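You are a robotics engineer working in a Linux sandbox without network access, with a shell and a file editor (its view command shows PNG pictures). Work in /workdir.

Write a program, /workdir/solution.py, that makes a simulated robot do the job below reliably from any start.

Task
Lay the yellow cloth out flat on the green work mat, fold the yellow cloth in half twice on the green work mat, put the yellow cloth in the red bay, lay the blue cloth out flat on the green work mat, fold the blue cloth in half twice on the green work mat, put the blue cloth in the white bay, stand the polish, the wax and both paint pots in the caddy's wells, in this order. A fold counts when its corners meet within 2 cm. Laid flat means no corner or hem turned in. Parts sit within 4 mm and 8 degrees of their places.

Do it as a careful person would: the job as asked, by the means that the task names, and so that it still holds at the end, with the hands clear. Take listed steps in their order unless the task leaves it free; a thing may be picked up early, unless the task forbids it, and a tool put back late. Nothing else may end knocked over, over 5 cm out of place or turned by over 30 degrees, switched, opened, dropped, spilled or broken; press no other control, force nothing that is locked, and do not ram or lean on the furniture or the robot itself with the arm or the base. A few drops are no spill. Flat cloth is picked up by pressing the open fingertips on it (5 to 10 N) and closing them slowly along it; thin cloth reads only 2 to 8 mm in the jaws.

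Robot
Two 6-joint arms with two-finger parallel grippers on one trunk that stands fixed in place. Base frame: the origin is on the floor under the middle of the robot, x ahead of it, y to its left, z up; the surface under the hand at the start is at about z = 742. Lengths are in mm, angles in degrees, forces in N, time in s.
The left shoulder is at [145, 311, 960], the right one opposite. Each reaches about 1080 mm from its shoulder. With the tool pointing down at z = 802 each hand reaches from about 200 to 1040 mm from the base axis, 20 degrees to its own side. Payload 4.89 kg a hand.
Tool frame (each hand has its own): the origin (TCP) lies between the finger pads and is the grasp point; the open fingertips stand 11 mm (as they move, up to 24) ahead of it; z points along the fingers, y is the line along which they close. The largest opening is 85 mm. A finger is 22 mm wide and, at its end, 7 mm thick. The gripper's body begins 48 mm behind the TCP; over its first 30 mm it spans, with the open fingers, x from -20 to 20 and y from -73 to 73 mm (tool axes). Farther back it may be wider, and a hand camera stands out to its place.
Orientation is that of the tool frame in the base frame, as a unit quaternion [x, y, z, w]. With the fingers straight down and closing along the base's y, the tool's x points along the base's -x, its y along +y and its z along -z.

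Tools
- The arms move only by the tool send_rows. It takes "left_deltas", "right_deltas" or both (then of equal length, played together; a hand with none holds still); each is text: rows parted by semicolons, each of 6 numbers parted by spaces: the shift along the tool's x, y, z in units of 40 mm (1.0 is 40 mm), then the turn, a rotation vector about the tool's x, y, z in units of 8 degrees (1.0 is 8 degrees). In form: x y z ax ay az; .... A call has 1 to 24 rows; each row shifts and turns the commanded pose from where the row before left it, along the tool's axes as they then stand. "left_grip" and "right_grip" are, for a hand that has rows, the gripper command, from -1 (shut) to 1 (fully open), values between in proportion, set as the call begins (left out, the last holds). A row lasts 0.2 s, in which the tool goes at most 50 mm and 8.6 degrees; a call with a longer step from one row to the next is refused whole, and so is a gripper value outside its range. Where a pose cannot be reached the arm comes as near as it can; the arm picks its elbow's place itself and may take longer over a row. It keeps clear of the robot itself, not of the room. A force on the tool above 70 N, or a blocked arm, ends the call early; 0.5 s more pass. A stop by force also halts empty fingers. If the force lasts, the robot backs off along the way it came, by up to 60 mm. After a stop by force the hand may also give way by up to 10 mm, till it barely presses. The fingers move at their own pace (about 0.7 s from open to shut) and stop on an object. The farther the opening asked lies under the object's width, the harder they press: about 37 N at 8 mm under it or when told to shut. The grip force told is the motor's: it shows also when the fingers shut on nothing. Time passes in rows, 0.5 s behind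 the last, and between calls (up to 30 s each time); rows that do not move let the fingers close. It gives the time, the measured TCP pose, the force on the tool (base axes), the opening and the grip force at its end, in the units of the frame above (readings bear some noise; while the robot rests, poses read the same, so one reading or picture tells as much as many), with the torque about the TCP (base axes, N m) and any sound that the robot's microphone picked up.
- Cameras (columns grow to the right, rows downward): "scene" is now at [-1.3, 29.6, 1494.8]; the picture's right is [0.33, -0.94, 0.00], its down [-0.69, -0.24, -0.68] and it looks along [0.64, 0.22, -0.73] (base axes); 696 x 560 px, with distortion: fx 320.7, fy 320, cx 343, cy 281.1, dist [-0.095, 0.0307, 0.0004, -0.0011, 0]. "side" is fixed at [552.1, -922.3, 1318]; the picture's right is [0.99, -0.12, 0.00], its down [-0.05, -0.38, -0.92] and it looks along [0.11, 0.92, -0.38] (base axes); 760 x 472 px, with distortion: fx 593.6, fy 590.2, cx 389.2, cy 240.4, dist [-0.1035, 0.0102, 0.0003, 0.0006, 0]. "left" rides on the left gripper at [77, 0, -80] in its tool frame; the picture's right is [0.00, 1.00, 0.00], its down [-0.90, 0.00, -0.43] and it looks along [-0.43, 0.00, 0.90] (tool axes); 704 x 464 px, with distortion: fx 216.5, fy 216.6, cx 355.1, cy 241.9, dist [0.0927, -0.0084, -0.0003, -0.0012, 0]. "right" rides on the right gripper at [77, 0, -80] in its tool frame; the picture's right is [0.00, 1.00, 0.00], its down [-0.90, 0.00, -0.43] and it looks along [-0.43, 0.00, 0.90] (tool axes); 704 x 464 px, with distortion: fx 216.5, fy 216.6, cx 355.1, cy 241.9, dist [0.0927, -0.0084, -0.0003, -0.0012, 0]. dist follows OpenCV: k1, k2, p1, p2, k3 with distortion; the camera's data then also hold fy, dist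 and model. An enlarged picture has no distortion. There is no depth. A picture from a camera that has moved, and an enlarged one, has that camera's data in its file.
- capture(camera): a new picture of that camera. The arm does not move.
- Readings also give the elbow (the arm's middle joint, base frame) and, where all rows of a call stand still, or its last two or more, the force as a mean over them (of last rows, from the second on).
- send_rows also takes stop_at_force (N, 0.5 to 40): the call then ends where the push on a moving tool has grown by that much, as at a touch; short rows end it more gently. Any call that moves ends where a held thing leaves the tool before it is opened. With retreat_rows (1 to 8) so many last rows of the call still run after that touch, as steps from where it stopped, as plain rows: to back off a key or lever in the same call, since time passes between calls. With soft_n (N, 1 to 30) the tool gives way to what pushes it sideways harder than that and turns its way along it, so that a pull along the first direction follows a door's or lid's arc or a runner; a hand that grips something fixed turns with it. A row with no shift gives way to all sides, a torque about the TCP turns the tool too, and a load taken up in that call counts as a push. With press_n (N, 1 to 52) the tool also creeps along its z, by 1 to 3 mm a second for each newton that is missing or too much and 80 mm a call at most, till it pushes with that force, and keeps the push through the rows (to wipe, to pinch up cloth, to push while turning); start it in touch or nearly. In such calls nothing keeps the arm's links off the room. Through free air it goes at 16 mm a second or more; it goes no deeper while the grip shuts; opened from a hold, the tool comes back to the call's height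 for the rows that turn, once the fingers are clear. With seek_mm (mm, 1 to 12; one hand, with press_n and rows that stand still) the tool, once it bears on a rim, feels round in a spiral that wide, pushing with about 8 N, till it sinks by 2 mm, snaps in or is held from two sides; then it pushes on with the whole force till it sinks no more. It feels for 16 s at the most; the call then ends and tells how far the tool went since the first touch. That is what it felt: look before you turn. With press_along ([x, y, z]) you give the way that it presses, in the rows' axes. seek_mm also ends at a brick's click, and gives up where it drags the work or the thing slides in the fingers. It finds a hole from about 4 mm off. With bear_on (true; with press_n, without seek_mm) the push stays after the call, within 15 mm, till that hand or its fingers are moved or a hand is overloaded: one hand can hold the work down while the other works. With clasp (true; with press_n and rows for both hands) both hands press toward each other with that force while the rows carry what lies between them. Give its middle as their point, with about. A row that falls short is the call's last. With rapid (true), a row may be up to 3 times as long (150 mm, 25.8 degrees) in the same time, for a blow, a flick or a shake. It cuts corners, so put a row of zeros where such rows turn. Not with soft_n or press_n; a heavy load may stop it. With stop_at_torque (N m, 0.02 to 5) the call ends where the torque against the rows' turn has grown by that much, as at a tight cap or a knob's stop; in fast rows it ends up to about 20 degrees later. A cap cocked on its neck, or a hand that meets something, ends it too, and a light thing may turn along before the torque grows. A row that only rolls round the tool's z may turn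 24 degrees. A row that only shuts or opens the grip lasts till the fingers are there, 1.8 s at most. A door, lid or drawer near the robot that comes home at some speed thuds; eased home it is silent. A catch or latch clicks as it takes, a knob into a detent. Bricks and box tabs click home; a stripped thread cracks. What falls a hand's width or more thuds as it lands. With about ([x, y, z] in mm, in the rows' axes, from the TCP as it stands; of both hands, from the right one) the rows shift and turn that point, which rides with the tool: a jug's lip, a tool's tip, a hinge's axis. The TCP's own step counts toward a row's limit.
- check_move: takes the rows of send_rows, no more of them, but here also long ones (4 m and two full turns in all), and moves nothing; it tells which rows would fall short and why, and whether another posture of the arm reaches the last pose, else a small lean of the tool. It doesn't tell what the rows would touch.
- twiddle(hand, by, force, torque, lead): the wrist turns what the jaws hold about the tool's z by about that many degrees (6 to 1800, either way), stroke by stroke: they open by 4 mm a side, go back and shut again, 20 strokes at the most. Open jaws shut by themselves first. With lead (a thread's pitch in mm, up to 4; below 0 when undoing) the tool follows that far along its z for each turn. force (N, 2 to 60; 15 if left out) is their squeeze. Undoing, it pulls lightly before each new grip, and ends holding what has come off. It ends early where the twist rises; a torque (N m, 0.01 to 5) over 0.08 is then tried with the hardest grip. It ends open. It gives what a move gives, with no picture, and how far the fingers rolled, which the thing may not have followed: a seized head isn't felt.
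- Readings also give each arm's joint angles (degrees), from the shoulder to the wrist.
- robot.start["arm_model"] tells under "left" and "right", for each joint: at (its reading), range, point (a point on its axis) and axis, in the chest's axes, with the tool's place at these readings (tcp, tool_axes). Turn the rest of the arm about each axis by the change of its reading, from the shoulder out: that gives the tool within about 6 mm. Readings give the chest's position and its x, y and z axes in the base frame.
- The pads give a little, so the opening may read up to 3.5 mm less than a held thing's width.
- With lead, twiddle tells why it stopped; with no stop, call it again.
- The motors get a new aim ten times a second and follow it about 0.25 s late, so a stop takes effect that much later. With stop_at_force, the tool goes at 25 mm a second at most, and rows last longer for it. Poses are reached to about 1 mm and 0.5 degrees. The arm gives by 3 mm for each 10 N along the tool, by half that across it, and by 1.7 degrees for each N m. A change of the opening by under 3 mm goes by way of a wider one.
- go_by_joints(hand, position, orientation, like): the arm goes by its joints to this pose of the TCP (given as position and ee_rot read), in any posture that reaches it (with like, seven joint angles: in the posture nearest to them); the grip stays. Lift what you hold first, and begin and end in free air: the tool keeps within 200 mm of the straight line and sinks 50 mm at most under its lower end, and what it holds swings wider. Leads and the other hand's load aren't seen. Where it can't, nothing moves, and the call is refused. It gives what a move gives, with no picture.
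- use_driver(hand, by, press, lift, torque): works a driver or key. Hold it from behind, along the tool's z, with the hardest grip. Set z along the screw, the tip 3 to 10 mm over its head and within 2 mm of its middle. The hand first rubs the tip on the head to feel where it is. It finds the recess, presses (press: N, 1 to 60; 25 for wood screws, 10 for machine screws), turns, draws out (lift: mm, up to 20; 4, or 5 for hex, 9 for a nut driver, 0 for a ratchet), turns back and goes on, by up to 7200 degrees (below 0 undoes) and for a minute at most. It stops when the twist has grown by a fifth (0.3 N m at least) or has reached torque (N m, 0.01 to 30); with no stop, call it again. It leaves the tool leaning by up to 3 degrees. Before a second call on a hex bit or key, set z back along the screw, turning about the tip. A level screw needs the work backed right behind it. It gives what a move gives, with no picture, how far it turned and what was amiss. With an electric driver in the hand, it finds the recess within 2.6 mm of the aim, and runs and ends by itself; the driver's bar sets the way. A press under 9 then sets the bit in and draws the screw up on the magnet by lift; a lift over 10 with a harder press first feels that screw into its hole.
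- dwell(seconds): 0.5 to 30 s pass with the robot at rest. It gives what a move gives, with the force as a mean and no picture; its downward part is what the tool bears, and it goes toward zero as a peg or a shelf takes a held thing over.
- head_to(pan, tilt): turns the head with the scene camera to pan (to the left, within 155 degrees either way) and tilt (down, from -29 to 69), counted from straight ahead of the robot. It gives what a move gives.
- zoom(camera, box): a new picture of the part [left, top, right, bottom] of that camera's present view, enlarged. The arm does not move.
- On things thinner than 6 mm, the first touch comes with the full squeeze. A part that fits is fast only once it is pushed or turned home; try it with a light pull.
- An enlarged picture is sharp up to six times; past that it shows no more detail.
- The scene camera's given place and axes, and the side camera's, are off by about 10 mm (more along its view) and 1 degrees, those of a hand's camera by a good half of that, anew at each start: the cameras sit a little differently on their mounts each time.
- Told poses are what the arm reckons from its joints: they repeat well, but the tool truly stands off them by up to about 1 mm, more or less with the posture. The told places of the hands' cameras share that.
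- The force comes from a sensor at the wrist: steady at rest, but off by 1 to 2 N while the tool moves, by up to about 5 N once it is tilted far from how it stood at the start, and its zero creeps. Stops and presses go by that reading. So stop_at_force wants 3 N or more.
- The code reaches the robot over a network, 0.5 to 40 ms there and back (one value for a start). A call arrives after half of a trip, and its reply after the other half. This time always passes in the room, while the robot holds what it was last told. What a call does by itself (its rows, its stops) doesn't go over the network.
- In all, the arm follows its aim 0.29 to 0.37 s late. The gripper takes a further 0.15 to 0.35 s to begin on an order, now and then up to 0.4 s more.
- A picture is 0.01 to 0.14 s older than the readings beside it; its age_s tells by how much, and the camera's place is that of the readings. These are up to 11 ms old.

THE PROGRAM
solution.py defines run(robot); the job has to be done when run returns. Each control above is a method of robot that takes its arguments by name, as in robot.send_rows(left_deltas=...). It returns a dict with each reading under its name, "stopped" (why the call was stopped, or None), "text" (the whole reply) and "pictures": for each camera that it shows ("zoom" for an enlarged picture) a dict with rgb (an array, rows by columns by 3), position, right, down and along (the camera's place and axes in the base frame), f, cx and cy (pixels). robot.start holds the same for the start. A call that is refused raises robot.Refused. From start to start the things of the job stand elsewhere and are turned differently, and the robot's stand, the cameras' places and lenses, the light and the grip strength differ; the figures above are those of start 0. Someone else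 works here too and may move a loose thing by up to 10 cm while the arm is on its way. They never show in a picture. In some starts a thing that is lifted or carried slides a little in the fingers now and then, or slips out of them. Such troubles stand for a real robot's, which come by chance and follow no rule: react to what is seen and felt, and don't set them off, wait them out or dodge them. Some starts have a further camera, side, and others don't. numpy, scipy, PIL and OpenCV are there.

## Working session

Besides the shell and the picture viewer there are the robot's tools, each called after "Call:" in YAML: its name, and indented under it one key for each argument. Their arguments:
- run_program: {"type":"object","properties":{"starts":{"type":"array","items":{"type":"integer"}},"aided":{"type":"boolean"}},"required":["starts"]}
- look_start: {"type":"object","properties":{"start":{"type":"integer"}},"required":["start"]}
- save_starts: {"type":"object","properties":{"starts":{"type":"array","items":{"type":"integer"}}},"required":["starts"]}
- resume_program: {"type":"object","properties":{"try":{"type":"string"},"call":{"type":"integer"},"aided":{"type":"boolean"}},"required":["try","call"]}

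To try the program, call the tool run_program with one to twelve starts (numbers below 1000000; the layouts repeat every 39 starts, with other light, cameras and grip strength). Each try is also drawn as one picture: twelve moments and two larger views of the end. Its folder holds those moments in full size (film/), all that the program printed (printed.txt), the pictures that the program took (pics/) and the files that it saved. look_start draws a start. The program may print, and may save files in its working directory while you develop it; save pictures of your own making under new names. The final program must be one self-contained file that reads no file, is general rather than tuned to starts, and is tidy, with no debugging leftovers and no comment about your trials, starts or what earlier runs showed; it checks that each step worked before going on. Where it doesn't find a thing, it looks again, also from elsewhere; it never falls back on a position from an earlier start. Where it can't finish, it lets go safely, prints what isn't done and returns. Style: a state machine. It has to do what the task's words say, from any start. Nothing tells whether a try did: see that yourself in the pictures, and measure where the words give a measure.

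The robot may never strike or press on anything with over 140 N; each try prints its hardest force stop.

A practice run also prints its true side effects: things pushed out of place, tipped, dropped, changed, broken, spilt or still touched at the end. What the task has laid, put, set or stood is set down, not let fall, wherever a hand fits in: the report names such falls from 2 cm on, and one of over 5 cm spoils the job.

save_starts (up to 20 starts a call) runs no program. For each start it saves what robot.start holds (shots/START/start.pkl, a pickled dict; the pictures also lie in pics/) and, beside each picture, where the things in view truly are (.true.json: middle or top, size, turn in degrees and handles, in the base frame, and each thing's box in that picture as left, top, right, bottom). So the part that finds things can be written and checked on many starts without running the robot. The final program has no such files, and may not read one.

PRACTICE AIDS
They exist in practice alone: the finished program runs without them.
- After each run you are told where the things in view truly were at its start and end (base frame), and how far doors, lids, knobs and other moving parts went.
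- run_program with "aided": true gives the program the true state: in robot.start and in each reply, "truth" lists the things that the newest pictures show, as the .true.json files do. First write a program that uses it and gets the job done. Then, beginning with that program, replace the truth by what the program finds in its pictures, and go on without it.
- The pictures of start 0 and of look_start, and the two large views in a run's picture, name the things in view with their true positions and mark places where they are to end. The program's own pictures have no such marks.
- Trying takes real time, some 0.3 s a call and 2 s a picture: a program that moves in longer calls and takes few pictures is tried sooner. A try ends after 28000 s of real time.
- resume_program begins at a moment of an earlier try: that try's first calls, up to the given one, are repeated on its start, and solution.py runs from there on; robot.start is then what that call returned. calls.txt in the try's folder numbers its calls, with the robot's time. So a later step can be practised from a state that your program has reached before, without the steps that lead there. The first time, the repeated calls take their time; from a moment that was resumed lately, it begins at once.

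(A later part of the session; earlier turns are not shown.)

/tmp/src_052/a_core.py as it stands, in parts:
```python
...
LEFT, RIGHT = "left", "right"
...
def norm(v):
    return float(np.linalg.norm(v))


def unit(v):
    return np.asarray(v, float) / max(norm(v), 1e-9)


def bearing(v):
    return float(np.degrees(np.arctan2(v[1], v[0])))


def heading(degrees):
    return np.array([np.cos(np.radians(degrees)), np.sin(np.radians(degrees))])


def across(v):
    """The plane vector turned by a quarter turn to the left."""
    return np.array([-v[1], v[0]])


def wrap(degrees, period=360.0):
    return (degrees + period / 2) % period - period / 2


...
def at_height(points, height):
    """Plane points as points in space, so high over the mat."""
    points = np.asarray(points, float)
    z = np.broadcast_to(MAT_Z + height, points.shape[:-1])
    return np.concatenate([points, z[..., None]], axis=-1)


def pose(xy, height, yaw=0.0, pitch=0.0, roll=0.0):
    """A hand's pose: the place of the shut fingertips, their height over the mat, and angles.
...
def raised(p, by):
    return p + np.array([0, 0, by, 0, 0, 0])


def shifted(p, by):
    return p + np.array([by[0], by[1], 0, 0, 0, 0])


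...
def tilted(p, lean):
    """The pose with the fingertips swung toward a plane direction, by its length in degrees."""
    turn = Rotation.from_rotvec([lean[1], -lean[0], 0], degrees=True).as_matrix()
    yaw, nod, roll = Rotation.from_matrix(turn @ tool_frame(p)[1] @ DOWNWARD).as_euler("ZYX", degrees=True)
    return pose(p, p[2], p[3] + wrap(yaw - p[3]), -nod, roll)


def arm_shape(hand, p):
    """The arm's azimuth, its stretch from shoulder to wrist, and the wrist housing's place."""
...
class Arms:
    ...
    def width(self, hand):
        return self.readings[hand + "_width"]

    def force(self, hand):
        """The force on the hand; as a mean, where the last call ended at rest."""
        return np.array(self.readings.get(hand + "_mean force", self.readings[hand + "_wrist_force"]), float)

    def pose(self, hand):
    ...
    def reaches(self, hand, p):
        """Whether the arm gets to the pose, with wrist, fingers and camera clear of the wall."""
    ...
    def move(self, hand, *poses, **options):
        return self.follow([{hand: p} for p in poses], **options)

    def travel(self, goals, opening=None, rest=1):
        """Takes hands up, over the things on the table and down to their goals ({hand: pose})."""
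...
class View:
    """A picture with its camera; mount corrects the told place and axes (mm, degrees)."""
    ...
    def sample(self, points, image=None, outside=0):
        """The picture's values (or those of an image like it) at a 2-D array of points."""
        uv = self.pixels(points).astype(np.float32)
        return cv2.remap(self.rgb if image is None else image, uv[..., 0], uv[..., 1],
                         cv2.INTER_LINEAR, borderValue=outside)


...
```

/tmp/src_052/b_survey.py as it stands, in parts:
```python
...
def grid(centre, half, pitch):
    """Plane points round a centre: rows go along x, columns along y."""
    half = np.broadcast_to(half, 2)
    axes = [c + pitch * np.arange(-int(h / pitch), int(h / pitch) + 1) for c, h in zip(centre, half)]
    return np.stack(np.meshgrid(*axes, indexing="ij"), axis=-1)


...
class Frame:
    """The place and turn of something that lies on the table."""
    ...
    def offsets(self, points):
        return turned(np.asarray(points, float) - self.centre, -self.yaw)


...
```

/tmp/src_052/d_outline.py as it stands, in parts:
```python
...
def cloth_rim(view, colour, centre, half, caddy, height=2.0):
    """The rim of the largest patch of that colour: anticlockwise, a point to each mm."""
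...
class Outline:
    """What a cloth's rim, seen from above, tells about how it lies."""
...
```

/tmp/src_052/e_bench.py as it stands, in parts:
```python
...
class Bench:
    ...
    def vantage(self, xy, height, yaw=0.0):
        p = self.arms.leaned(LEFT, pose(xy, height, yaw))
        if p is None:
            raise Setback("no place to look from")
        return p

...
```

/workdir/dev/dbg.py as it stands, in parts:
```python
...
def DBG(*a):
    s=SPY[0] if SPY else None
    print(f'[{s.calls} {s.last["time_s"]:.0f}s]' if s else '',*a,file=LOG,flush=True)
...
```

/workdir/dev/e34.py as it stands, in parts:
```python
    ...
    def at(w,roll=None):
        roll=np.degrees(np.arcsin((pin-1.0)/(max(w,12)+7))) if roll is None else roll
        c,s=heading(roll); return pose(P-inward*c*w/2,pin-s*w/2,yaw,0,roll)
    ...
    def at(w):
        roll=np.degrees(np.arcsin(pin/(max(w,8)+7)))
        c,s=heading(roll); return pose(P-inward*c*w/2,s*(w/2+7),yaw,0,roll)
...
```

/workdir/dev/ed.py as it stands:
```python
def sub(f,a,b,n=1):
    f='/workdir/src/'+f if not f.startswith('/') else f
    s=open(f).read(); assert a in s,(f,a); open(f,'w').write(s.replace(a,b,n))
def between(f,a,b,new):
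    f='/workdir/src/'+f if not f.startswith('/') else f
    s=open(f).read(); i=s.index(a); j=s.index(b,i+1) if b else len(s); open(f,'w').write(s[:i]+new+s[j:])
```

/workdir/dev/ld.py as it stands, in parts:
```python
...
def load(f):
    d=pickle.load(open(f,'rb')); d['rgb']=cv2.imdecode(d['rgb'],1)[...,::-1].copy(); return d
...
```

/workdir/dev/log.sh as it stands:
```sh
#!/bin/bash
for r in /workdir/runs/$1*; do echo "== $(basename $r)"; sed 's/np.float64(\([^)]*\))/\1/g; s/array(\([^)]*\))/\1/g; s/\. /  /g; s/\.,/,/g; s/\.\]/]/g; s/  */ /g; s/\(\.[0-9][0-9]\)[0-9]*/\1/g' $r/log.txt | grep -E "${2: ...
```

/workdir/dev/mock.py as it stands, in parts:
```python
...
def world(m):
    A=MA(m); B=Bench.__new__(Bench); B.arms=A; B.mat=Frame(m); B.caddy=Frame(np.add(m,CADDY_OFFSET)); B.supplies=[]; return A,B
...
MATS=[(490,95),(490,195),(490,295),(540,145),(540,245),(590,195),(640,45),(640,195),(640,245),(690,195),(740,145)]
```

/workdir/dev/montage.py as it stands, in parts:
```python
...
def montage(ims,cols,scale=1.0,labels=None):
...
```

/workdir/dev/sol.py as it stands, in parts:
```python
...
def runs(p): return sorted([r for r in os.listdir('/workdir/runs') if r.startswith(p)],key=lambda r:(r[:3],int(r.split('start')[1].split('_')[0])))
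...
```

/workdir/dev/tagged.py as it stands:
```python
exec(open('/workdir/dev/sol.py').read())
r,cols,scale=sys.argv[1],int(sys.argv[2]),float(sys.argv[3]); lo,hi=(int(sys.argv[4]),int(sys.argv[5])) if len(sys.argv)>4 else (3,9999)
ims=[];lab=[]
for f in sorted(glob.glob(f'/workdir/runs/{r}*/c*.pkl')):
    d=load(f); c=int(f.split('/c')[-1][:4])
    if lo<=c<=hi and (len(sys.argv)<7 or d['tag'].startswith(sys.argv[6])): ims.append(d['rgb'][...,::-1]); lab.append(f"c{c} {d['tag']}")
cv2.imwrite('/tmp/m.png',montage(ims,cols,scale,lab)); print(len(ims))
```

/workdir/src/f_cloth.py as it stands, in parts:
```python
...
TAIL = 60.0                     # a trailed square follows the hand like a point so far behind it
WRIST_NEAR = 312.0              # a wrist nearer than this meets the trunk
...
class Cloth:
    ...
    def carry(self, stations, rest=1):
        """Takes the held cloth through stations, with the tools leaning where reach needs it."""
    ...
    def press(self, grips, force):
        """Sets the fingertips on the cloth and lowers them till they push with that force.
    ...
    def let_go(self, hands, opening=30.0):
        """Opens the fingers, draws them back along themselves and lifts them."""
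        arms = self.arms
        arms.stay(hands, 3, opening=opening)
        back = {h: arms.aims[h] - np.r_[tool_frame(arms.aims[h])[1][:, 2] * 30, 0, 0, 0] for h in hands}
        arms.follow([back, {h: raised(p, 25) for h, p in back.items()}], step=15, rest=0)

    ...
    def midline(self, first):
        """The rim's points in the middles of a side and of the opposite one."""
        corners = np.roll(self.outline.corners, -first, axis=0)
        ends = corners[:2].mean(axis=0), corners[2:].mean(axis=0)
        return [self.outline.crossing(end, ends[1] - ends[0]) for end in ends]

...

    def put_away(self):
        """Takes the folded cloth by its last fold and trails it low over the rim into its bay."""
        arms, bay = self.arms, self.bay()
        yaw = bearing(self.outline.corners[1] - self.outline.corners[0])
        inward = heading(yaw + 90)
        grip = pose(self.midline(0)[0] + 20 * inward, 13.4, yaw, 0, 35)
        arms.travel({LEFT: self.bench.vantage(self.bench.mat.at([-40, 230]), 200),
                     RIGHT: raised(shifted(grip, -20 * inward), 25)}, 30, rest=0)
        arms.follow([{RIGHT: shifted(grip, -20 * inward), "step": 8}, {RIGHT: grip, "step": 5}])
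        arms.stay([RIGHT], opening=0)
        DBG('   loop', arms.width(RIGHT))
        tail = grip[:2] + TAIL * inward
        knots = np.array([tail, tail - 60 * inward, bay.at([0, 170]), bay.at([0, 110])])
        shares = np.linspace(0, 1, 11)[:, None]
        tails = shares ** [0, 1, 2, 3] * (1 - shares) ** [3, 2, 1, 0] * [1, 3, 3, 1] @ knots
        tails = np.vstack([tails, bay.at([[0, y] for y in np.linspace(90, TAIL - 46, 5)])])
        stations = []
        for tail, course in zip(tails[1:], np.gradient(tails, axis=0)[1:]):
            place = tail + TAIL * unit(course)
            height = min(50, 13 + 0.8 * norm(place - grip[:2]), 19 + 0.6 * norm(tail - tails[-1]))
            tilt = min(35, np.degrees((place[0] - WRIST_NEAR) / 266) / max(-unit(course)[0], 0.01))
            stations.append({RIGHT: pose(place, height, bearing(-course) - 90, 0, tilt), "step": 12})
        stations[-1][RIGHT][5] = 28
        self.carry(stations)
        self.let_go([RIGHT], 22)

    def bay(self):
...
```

Call:
resume_program:
  try: "052_start10"
  call: 158
  aided: true

```text
start 10: the program ran to its end; ended at 351 s after 31 calls; force stops 0; side effects: none; picture: runs/063_start10/film.png
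truly, at the start (base frame, mm): yellow cloth middle [487.0, 644.0, 760.0], its own corners [[420.0, 701.0, 748.0], [458.0, 641.0, 741.0], [498.0, 550.0, 741.0], [490.0, 662.0, 797.0]], 21% lying open; green work mat top [590.0, 195.0, 742.0], turned -90.0 degrees; red bay top [489.0, 3.0, 746.0], turned -90.0 degrees; blue cloth middle [768.0, 607.0, 755.0], its own corners [[680.0, 644.0, 742.0], [732.0, 571.0, 741.0], [860.0, 538.0, 741.0], [769.0, 704.0, 744.0]], 33% lying open; white bay top [717.0, 3.0, 746.0], turned -90.0 degrees; polish bottle middle [599.0, 173.0, 786.0], turned -104.0 degrees; wax tin middle [714.0, 369.0, 760.0], turned 85.0 degrees; paint pot middle [626.0, 295.0, 762.0], turned 96.0 degrees; paint pot middle [714.0, 216.0, 762.0], turned -124.0 degrees; polishing caddy middle [603.0, 3.0, 752.0], turned -90.0 degrees; instruction sheet middle [485.0, -250.0, 750.0], its own corners [[373.0, -187.0, 750.0], [388.0, -335.0, 750.0], [597.0, -313.0, 750.0], [582.0, -166.0, 750.0]], 100% lying open
truly, at the end (base frame, mm): yellow cloth middle [487.0, 16.0, 749.0], its own corners [[545.0, 74.0, 750.0], [548.0, 77.0, 751.0], [547.0, 75.0, 752.0], [544.0, 77.0, 750.0]], 25% lying open; green work mat top [590.0, 195.0, 742.0], turned -90.0 degrees; red bay top [489.0, 3.0, 746.0], turned -90.0 degrees; blue cloth middle [768.0, 607.0, 755.0], its own corners [[680.0, 644.0, 742.0], [732.0, 571.0, 741.0], [860.0, 538.0, 741.0], [769.0, 704.0, 744.0]], 33% lying open; white bay top [717.0, 3.0, 746.0], turned -90.0 degrees; polish bottle middle [865.0, 145.0, 784.0], turned -104.0 degrees; wax tin middle [866.0, 385.0, 758.0], turned 85.0 degrees; paint pot middle [866.0, 304.0, 760.0], turned 96.0 degrees; paint pot middle [866.0, 225.0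, 760.0], turned -124.0 degrees; instruction sheet middle [485.0, -250.0, 750.0], its own corners [[373.0, -187.0, 750.0], [388.0, -335.0, 750.0], [597.0, -313.0, 750.0], [582.0, -166.0, 750.0]], 100% lying open; polishing caddy middle [603.0, 3.0, 752.0], turned -90.0 degrees; parts scale tare button middle [679.0, -405.0, 769.0], slid to -0.0 (shut 0.0, open 2.0); parts scale middle [765.0, -350.0, 759.0], turned -90.0 degrees
truly, parts that move: parts scale tare button slides from 0 (shut) to 2 (open) mm: -0 at the start, -0 to -0 on the way, -0 at the end
```

```bash
cd /workdir; dev/log.sh 063; python3 dev/tagged.py 063 4 0.7 4 999
```

```text
== 063_start10
[9 326s] -0.65 [ 1.6 -1.3 -1.1 -0 0 -0 ]
[10 326s] down 30.4 [ 0.1 -0.3 5.2] 13 [[83, 291, 3], [86, 304, 1], [86, 301, 3], [82, 294, 3]]
[12 328s] w25 25.5 [-0.5 -1.1 6 ] 13 [[83, 291, 3], [86, 304, 1], [86, 301, 3], [82, 294, 3]]
[14 329s] w20 19.7 [-0.1 -1.6 4.9] 14 [[83, 290, 3], [86, 304, 1], [86, 300, 3], [82, 293, 3]]
[16 330s] w15 13.6 [ 0.4 -2 4.3] 13 [[83, 290, 3], [86, 303, 1], [86, 300, 3], [82, 293, 3]]
[18 332s] w10 9.6 [-0.1 -2.8 4.4] 15 [[83, 290, 3], [87, 304, 1], [86, 300, 3], [82, 293, 3]]
[20 333s] w0 3.2 [ 0.3 -2.5 4.4] 14 [[84, 292, 3], [88, 305, 1], [88, 301, 3], [84, 295, 3]]
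[22 336s] up 3.2 [ 0.3 -2.3 0.8] 9 [[51, 193, 4], [59, 198, 4], [57, 196, 5], [52, 196, 4]]
[24 341s] rim 3.2 [ 0 -0.7 -1.3] 7 [[-51, 140, 3], [-49, 147, 3], [-49, 144, 4], [-52, 142, 3]]
[26 344s] in 3.2 [ 0.1 -0.8 -0.3] 4 [[-57, 70, 8], [-54, 73, 9], [-55, 71, 10], [-58, 73, 8]]
[31 350s] end 84.7 [ 0.7 -0.2 0.4] 4 [[-57, 70, 8], [-54, 73, 9], [-55, 71, 10], [-58, 73, 8]]
11
```

View /tmp/m.png

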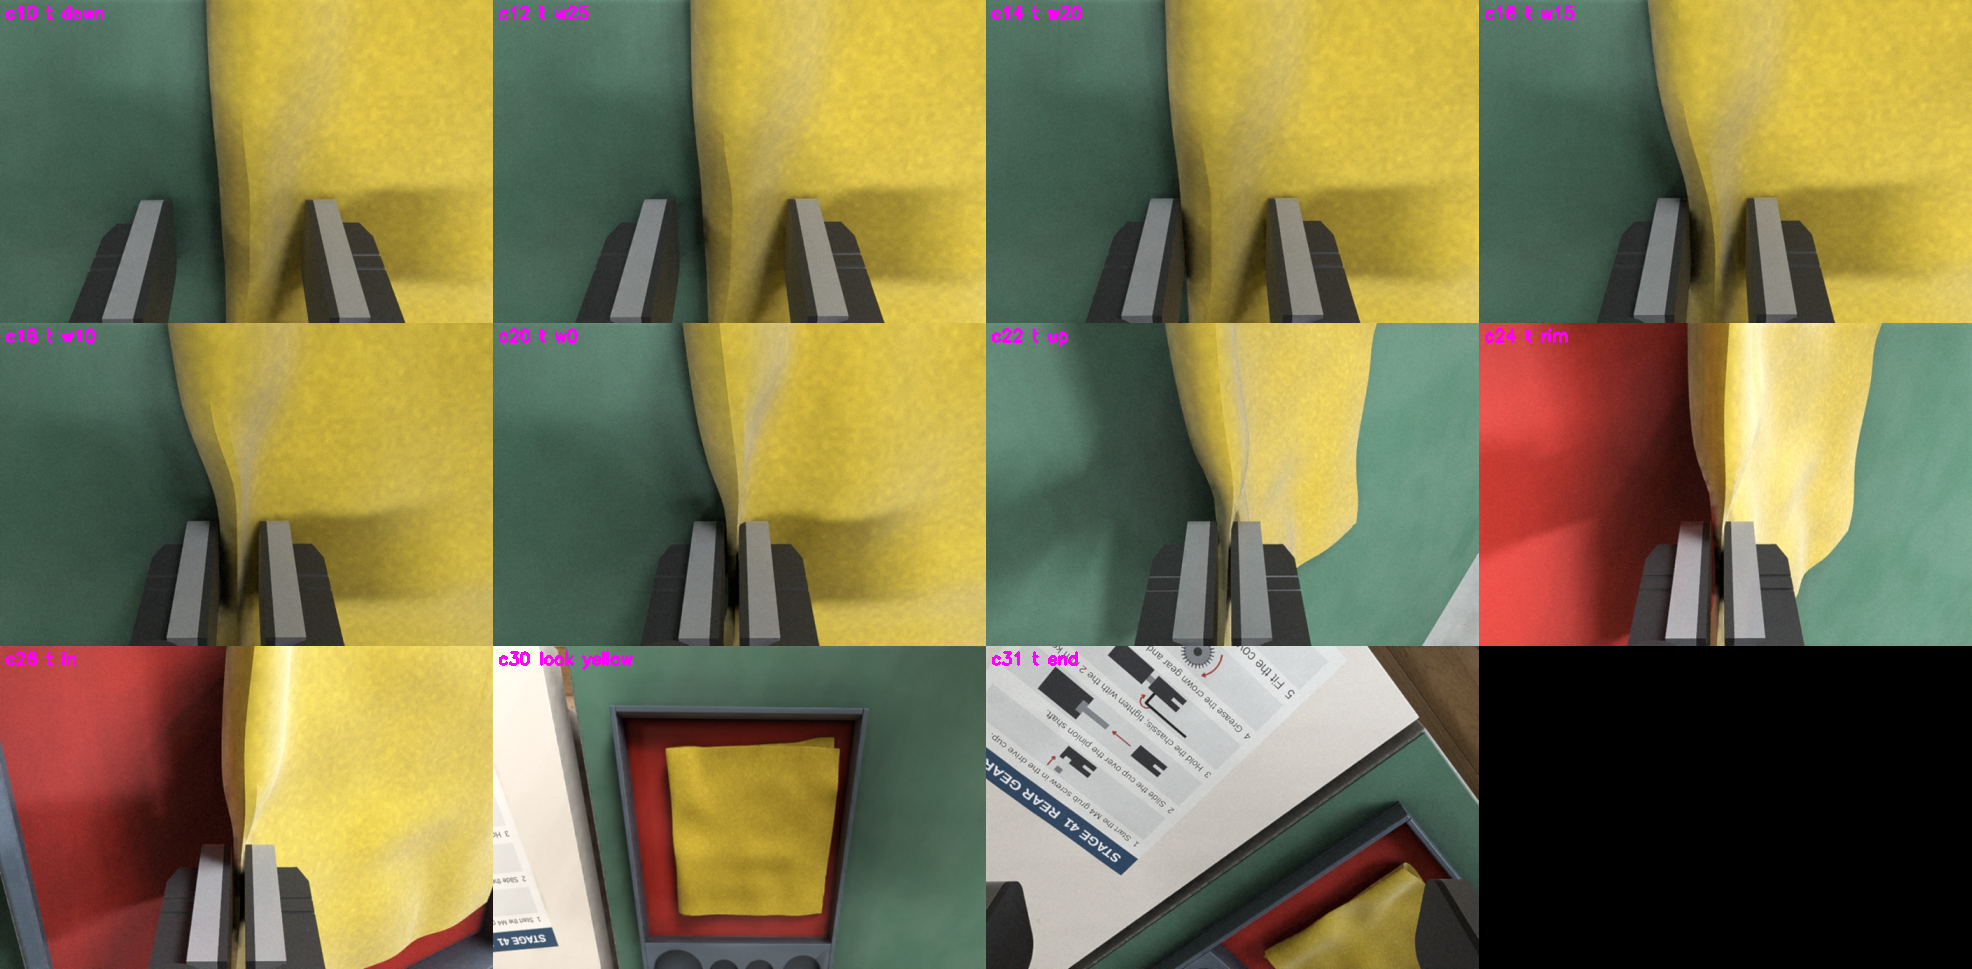

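```bash
cd /workdir && cat > /tmp/p.py <<'EOF'
exec(open('/workdir/dev/ed.py').read())
F='f_cloth.py'
between(F,'    def put_away(','        tail = grip[:2] + TAIL','''    def gather(self, edge, inward):
        """Takes a fold with all its layers: one finger pins them, the other sweeps the mat up to it."""
        def stance(opening):
            sin = 2.6 / (max(opening, 8) + 7)
            return pose(edge + (22 - max(opening, 5) / 2) * inward, sin * (max(opening, 5) / 2 + 7),
                        bearing(inward) - 90, 0, np.degrees(np.arcsin(sin)))

        arms = self.arms
        arms.travel({LEFT: self.bench.vantage(self.bench.mat.at([-40, 230]), 200),
                     RIGHT: raised(stance(30), 25)}, 30, rest=0)
        self.press({RIGHT: stance(30)}, 5)
        lift = arms.aims[RIGHT][2] - stance(30)[2]
        for opening in (25, 20, 15, 10, 0):
            arms.move(RIGHT, raised(stance(opening), lift), opening=opening, rest=0)
        DBG('   loop', round(arm_shape(RIGHT, stance(0))[1]), lift, arms.force(RIGHT)[2], arms.width(RIGHT))

    def put_away(self):
        """Takes the folded cloth by its last fold and trails it low over the rim into its bay."""
        bay, inward = self.bay(), across(unit(self.outline.corners[1] - self.outline.corners[0]))
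        self.gather(self.midline(0)[0], inward)
        grip = self.arms.aims[RIGHT]
''')
sub(F,'TAIL - 46','TAIL - 51')
sub(F,"        self.carry(stations)\n        self.let_go([RIGHT], 22)","        self.carry(stations)\n        self.centre = bay.centre\n        self.let_go([RIGHT], 22)")
EOF
python3 /tmp/p.py; for s in 22 5 17 3; do dev/log.sh 052_start$s 'strip|square|bay|loop|flat|SETB|TEXT|SHORT' 250 | grep -v "^== 052_start3[17]" | head -24; done
```

```text
== 052_start22
[29 43s] SETBACK clear_mat the fingers met something beside the wax ([787, 182, 29, 0, -0, -0], 66.5) ([ 400, -400, 201, 60, -0, -0], 85.0)
[96 154s] SETBACK spread the fingers missed the cloth ([ 588, 380, 25, -137, -0, 0], 30.4) ([663, 157, 3, 174, 0, -0], 1.8)
[123 209s] TEXT ["left hand out of reach, approached as far as the arm can: row 3 (row 3: the arm would meet the robot's body; short by 8.0 mm and 0.0 degrees)"]
[123 209s] SHORT left [465.4 374.1 60.1 -97.6 13 30.9] [ 3.2 -1.1 -31.9 0.1 0.1 0 ]
[123 209s] SHORT right [466.4 172.4 58.5 103.2 21.5 -32.5] [ -1.4 0.3 -23.5 -0.2 0.1 0.3]
[140 249s] TEXT ["left hand out of reach, approached as far as the arm can: row 3 (row 3: the arm would meet the robot's body; short by 4.0 mm and 0.0 degrees)"]
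[140 249s] SHORT left [465.4 398.9 60.1 -97.6 13 30.9] [ 2.7 -1.6 -30.1 0.2 -0.2 0.1]
[140 249s] SHORT right [466.4 147.6 58.5 103.2 21.5 -32.5] [ -0 0.3 -26.3 0.1 -0.3 -0.1]
[157 288s] TEXT ["left hand out of reach, approached as far as the arm can: row 3 (row 3: the arm would meet the robot's body; short by 5.0 mm and 0.0 degrees)"]
[157 288s] SHORT left [465.4 396.4 60.1 -97.6 13 30.9] [ 2.3 -1.3 -29.4 0.3 -0.3 0 ]
[157 288s] SHORT right [466.4 150.2 58.5 103.2 21.5 -32.5] [ -0.1 0.5 -25.9 -0.1 0.2 -0.1]
[196 375s] TEXT ["left hand out of reach, approached as far as the arm can: row 3 (row 3: the arm would meet the robot's body; short by 4.0 mm and 0.0 degrees)"]
[196 375s] SHORT left [465.4 398.7 60.1 -97.6 13 30.9] [ 1.2 -0.8 -28.4 0.1 0.1 0 ]
[196 375s] SHORT right [466.4 147.8 58.5 103.2 21.5 -32.5] [ -0.4 0.1 -25.7 -0.1 0.1 0.1]
[224 432s] TEXT ["left hand out of reach, approached as far as the arm can: row 3 (row 3: the arm would meet the robot's body; short by 4.0 mm and 0.0 degrees)"]
[224 432s] SHORT left [465.4 400.8 60.1 -97.6 13 30.9] [ 2.5 -2.7 -28.5 0.3 0.2 0.3]
[224 432s] SHORT right [466.4 145.7 58.5 103.2 21.5 -32.5] [ 0.7 0 -26.6 -0 -0.1 -0.1]
[304 622s] strip [ 86 63 89 307 -41 307] [244 130] [4 3 4] T [ 7 26] [ 86 306 1 85 299 1 77 59 7 81 64 32]
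[306 626s] TEXT ['left hand out of reach, approached as far as the arm can: row 7 (row 7: the arm would meet the other arm; short by 8.0 mm and 0.0 degrees)']
[306 626s] SHORT left [720.4 94.7 37 15 0 48 ] [ 0 -20.9 31.5 -0 0.2 -0.3]
[308 628s] flat 15 71 80 0.0 49
[308 628s] SETBACK fold_twice the yellow cloth is not in the fingers ([720, 74, 69, 15, 0, 48], 0.0) ([623, 71, 36, -90, -0, 45], 2.1)
[313 636s] TEXT ['right hand out of reach, approached as far as the arm can: row 2 (row 2: the arm would meet the other arm; short by 12.0 mm and 0.0 degrees)']
== 052_start5
[78 121s] SETBACK trail the fingers missed the cloth ([413, 696, 25, 66, -0, 0], 30.0) ([ 430, -177, 200, 50, -0, -0], 85.1)
[229 461s] strip [ 66 47 81 307 -43 304] [261 124] [14 6 0] T [15 25] [ 64 59 5 64 286 0 76 307 4 69 62 19]
[364 780s] strip [ 77 61 87 304 -43 306] [243 130] [15 7 2] T [11 55] [ 84 296 6 83 294 17 78 70 7 35 104 14]
[454 987s] strip [ 79 58 85 307 -51 306] [249 136] [18 5 9] T [27 50] [ 28 69 22 75 71 5 83 298 18 59 304 8]
[537 1170s] strip [ 80 58 87 307 -43 306] [248 130] [0 8 2] T [ 3 16] [ 84 300 1 81 61 22 80 57 37 82 302 1]
[541 1177s] flat 15 65 75 2.0 26
[549 1197s] Y check_square > inspect 0.28 [130 140 136 128] [ 1 3 8 11] T 0.27 [10 12 19 2 20 10]
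[634 1398s] strip [ 79 67 82 304 -42 308] [236 124] [5 3 1] T [ 8 15] [ 80 303 6 74 292 14 83 70 17 79 72 10]
[638 1405s] flat 15 64 84 2.0 24
== 052_start17
[142 267s] strip [122 65 122 304 -6 305] [239 128] [6 4 1] T [ 7 12] [119 302 1 117 296 4 118 53 7 116 64 11]
[146 274s] flat 15 107 82 1.2 27
[147 279s] TEXT ['stopped in row 20 (left hand): the held thing left the tool; the commanded pose is now the measured one']
[147 279s] SETBACK fold_twice stopped in row 20 (left hand): the held thing left the tool; the commanded pose is now the ([606, 158, 98, 7, -9, 23], 0.0) ([511, 145, 99, -28, 41, 19], 2.5)
[286 584s] strip [122 62 124 304 -6 306] [242 129] [7 4 1] T [ 6 28] [115 57 20 89 68 18 120 300 1 120 301 7]
[290 590s] flat 15 107 79 1.9 27
[298 610s] Y check_square > inspect 0.27 [132 134 131 132] [ 3 4 4 17] T 0.26 [30 28 3 23 25 28]
[361 754s] SETBACK spread the yellow cloth is not in the fingers ([384, 398, 11, -94, 20, 10], 0.9) ([385, 155, 9, 97, 24, -18], 1.9)
[385 796s] SETBACK spread the fingers missed the cloth ([384, 380, 25, 38, 0, 0], 30.4) ([587, 356, 3, 114, 12, 0], 1.9)
== 052_start3
[112 205s] SETBACK spread the yellow cloth is not in the fingers ([750, 406, 285, -90, 15, 0], 2.1) ([750, 241, 281, 90, 29, -7], 0.7)
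[230 462s] SETBACK spread the fingers missed the cloth ([671, 450, 24, -43, 0, -0], 29.9) ([676, 222, 1, 35, 0, 0], 2.1)
[436 909s] SETBACK fold_once the yellow cloth is not in the fingers ([588, 442, 151, -91, -0, -0], 0.0) ([582, 213, 152, -91, -0, 0], 2.1)
[28 42s] SETBACK clear_mat the fingers missed the paint pot ([728, 492, 20, 0, 0, 0], 15.2) ([ 399, -400, 199, 60, -0, -0], 85.0)
[32 47s] SETBACK clear_mat the paint pot is no longer where it was ([728, 492, 120, 0, 0, 0], 85.0) ([ 399, -400, 199, 60, -0, -0], 85.0)
[115 194s] TEXT ["left hand out of reach, approached as far as the arm can: row 1 (row 1: the arm would meet the robot's body; short by 4.0 mm and 0.0 degrees)"]
[115 194s] SHORT left [423.4 423.8 61.1 -96.9 16.5 24.7] [ 8.4 -6.7 -45.9 -0.1 -0.1 0 ]
[115 194s] SHORT right [422.2 122.8 59.4 101.6 22.2 -28.7] [ 8.1 7 -40 0.1 0.1 0 ]
[130 229s] TEXT ["left hand out of reach, approached as far as the arm can: row 5 (row 5: the arm would meet the robot's body; short by 4.0 mm and 1.0 degrees)"]
[132 231s] TEXT ["left hand out of reach, approached as far as the arm can: row 1 (row 1: the arm would meet the robot's body; short by 15.0 mm and 0.0 degrees)"]
[132 231s] SHORT left [425.8 421.3 64.3 -96.8 16.2 25.3] [ 11.8 -9 -51.1 0 0 0 ]
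[132 231s] SHORT right [422.2 124.5 59.4 101.6 22.2 -28.7] [ 6.5 4.5 -37 0.3 -0.3 0 ]
[691 1329s] strip [ 79 58 82 305 -44 307] [248 126] [5 6 1] T [ 4 11] [ 80 296 2 77 62 31 80 63 20 80 300 3]
[695 1336s] flat 15 64 75 2.0 25
[703 1356s] Y check_square > put_away 0.27 [132 133 132 126] [1 4 8 4] T 0.26 [16 6 13 4 16 13]
[706 1363s] loop 1.6
[712 1378s] Y check_bay > check_bay 0.28 [123 155 154 127] [ 6 5 28 5] T 0.28 [10 38 35 4 32 7]
[712 1378s] bay ([-83.2, -59.2], [61.8, 83.9])
[83 144s] SHORT left [839.4 308.5 285 -90 15 0 ] [ 1.9 0.4 -5.9 -0 0.1 -0.7]
[84 145s] SHORT left [839.4 308.5 285 -90 15 0 ] [ 2 0.4 -5.8 0 0.1 -0.5]
[141 269s] strip [ 80 62 81 307 -45 307] [245 126] [0 2 2] T [2 5] [ 85 305 1 83 306 2 84 61 22 81 65 22]
[145 280s] flat -200 65 79 2.0 14
[154 303s] Y check_square > put_away 0.27 [133 135 130 127] [2 3 9 3] T 0.26 [ 2 12 12 7 14 6]
```

```bash
cd /workdir && cat > /tmp/t.py <<'EOF'
exec(open('/workdir/dev/mock.py').read())
for m in MATS:
    A,B=world(m); K=B.caddy; hx=max(82,WRIST_NEAR+312-K.centre[0]); nail=K.at([hx-17,76]); out=[]
    for yaw in (15,-190,-195,-200,-205):
        pt=heading(wrap(yaw,180)+90); g=shifted(tilted(pose(nail+14*pt,25,yaw),48*pt),[0,-22]); out.append((yaw,round(arm_shape(LEFT,g)[1]),A.reaches(LEFT,g)*1))
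    print(m,out)
import re
ims=[];lab=[]
for r in runs('052')+runs('051'):
    st=pickle.load(open(f'/workdir/runs/{r}/state.pk','rb')); K=Frame(st[3],st[4])
    for l in open(f'/workdir/runs/{r}/log.txt'):
        if re.search('check_square >|check_bay >',l):
            c=int(l[1:].split()[0]); d=load(f'/workdir/runs/{r}/c{c:04d}_zoom.pkl'); col='blue' if 'blue' in d['tag'] else 'yellow'; t=d['truth'].get(col+' cloth'); v=View(d,st[0])
            o=Outline(cloth_rim(v,col,t['centre'][:2],200,K,6)); P=grid(o.frame.centre,85,0.5)
            g=np.log(v.sample(at_height(P,6)).astype(np.float32).sum(-1)+10)
            e=np.abs(cv2.GaussianBlur(g,(0,0),1.2)-cv2.GaussianBlur(g,(0,0),4))
            inner=(np.abs(o.frame.offsets(P))<o.half-20).all(-1)
            im=cv2.cvtColor(np.clip(e*1500,0,255).astype(np.uint8),cv2.COLOR_GRAY2BGR); im[~inner,0]=80
            C=np.array(t['own_corners']); ims.append(im); lab.append(f"{np.linalg.norm(C[:,None]-C,axis=-1).max():.0f} e{np.percentile(e[inner],99.3)*100:.1f}")
cv2.imwrite('/tmp/m.png',montage(ims,7,0.75,lab))
EOF
python3 /tmp/t.py | sed 's/np.int64//g'
```

```text
(490, 95) [(15, 791, (1)), (-190, 728, (1)), (-195, 713, (1)), (-200, 696, (1)), (-205, 680, (1))]
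(490, 195) [(15, 717, (1)), (-190, 648, (1)), (-195, 632, (1)), (-200, 615, (1)), (-205, 598, (1))]
(490, 295) [(15, 648, (1)), (-190, 573, (1)), (-195, 556, (1)), (-200, 539, (1)), (-205, 522, (0))]
(540, 145) [(15, 761, (1)), (-190, 695, (1)), (-195, 678, (1)), (-200, 662, (1)), (-205, 645, (1))]
(540, 245) [(15, 690, (1)), (-190, 617, (1)), (-195, 601, (1)), (-200, 584, (1)), (-205, 567, (1))]
(590, 195) [(15, 762, (1)), (-190, 690, (1)), (-195, 673, (1)), (-200, 656, (1)), (-205, 639, (1))]
(640, 45) [(15, 904, 0), (-190, 838, 0), (-195, 822, 0), (-200, 805, 0), (-205, 788, (1))]
(640, 195) [(15, 801, (1)), (-190, 726, (1)), (-195, 709, (1)), (-200, 692, (1)), (-205, 675, (1))]
(640, 245) [(15, 769, (1)), (-190, 692, (1)), (-195, 675, (1)), (-200, 658, (1)), (-205, 641, (0))]
(690, 195) [(15, 840, 0), (-190, 764, (1)), (-195, 747, (1)), (-200, 730, (1)), (-205, 713, (0))]
(740, 145) [(15, 911, 0), (-190, 836, 0), (-195, 819, 0), (-200, 801, (1)), (-205, 784, (1))]
```

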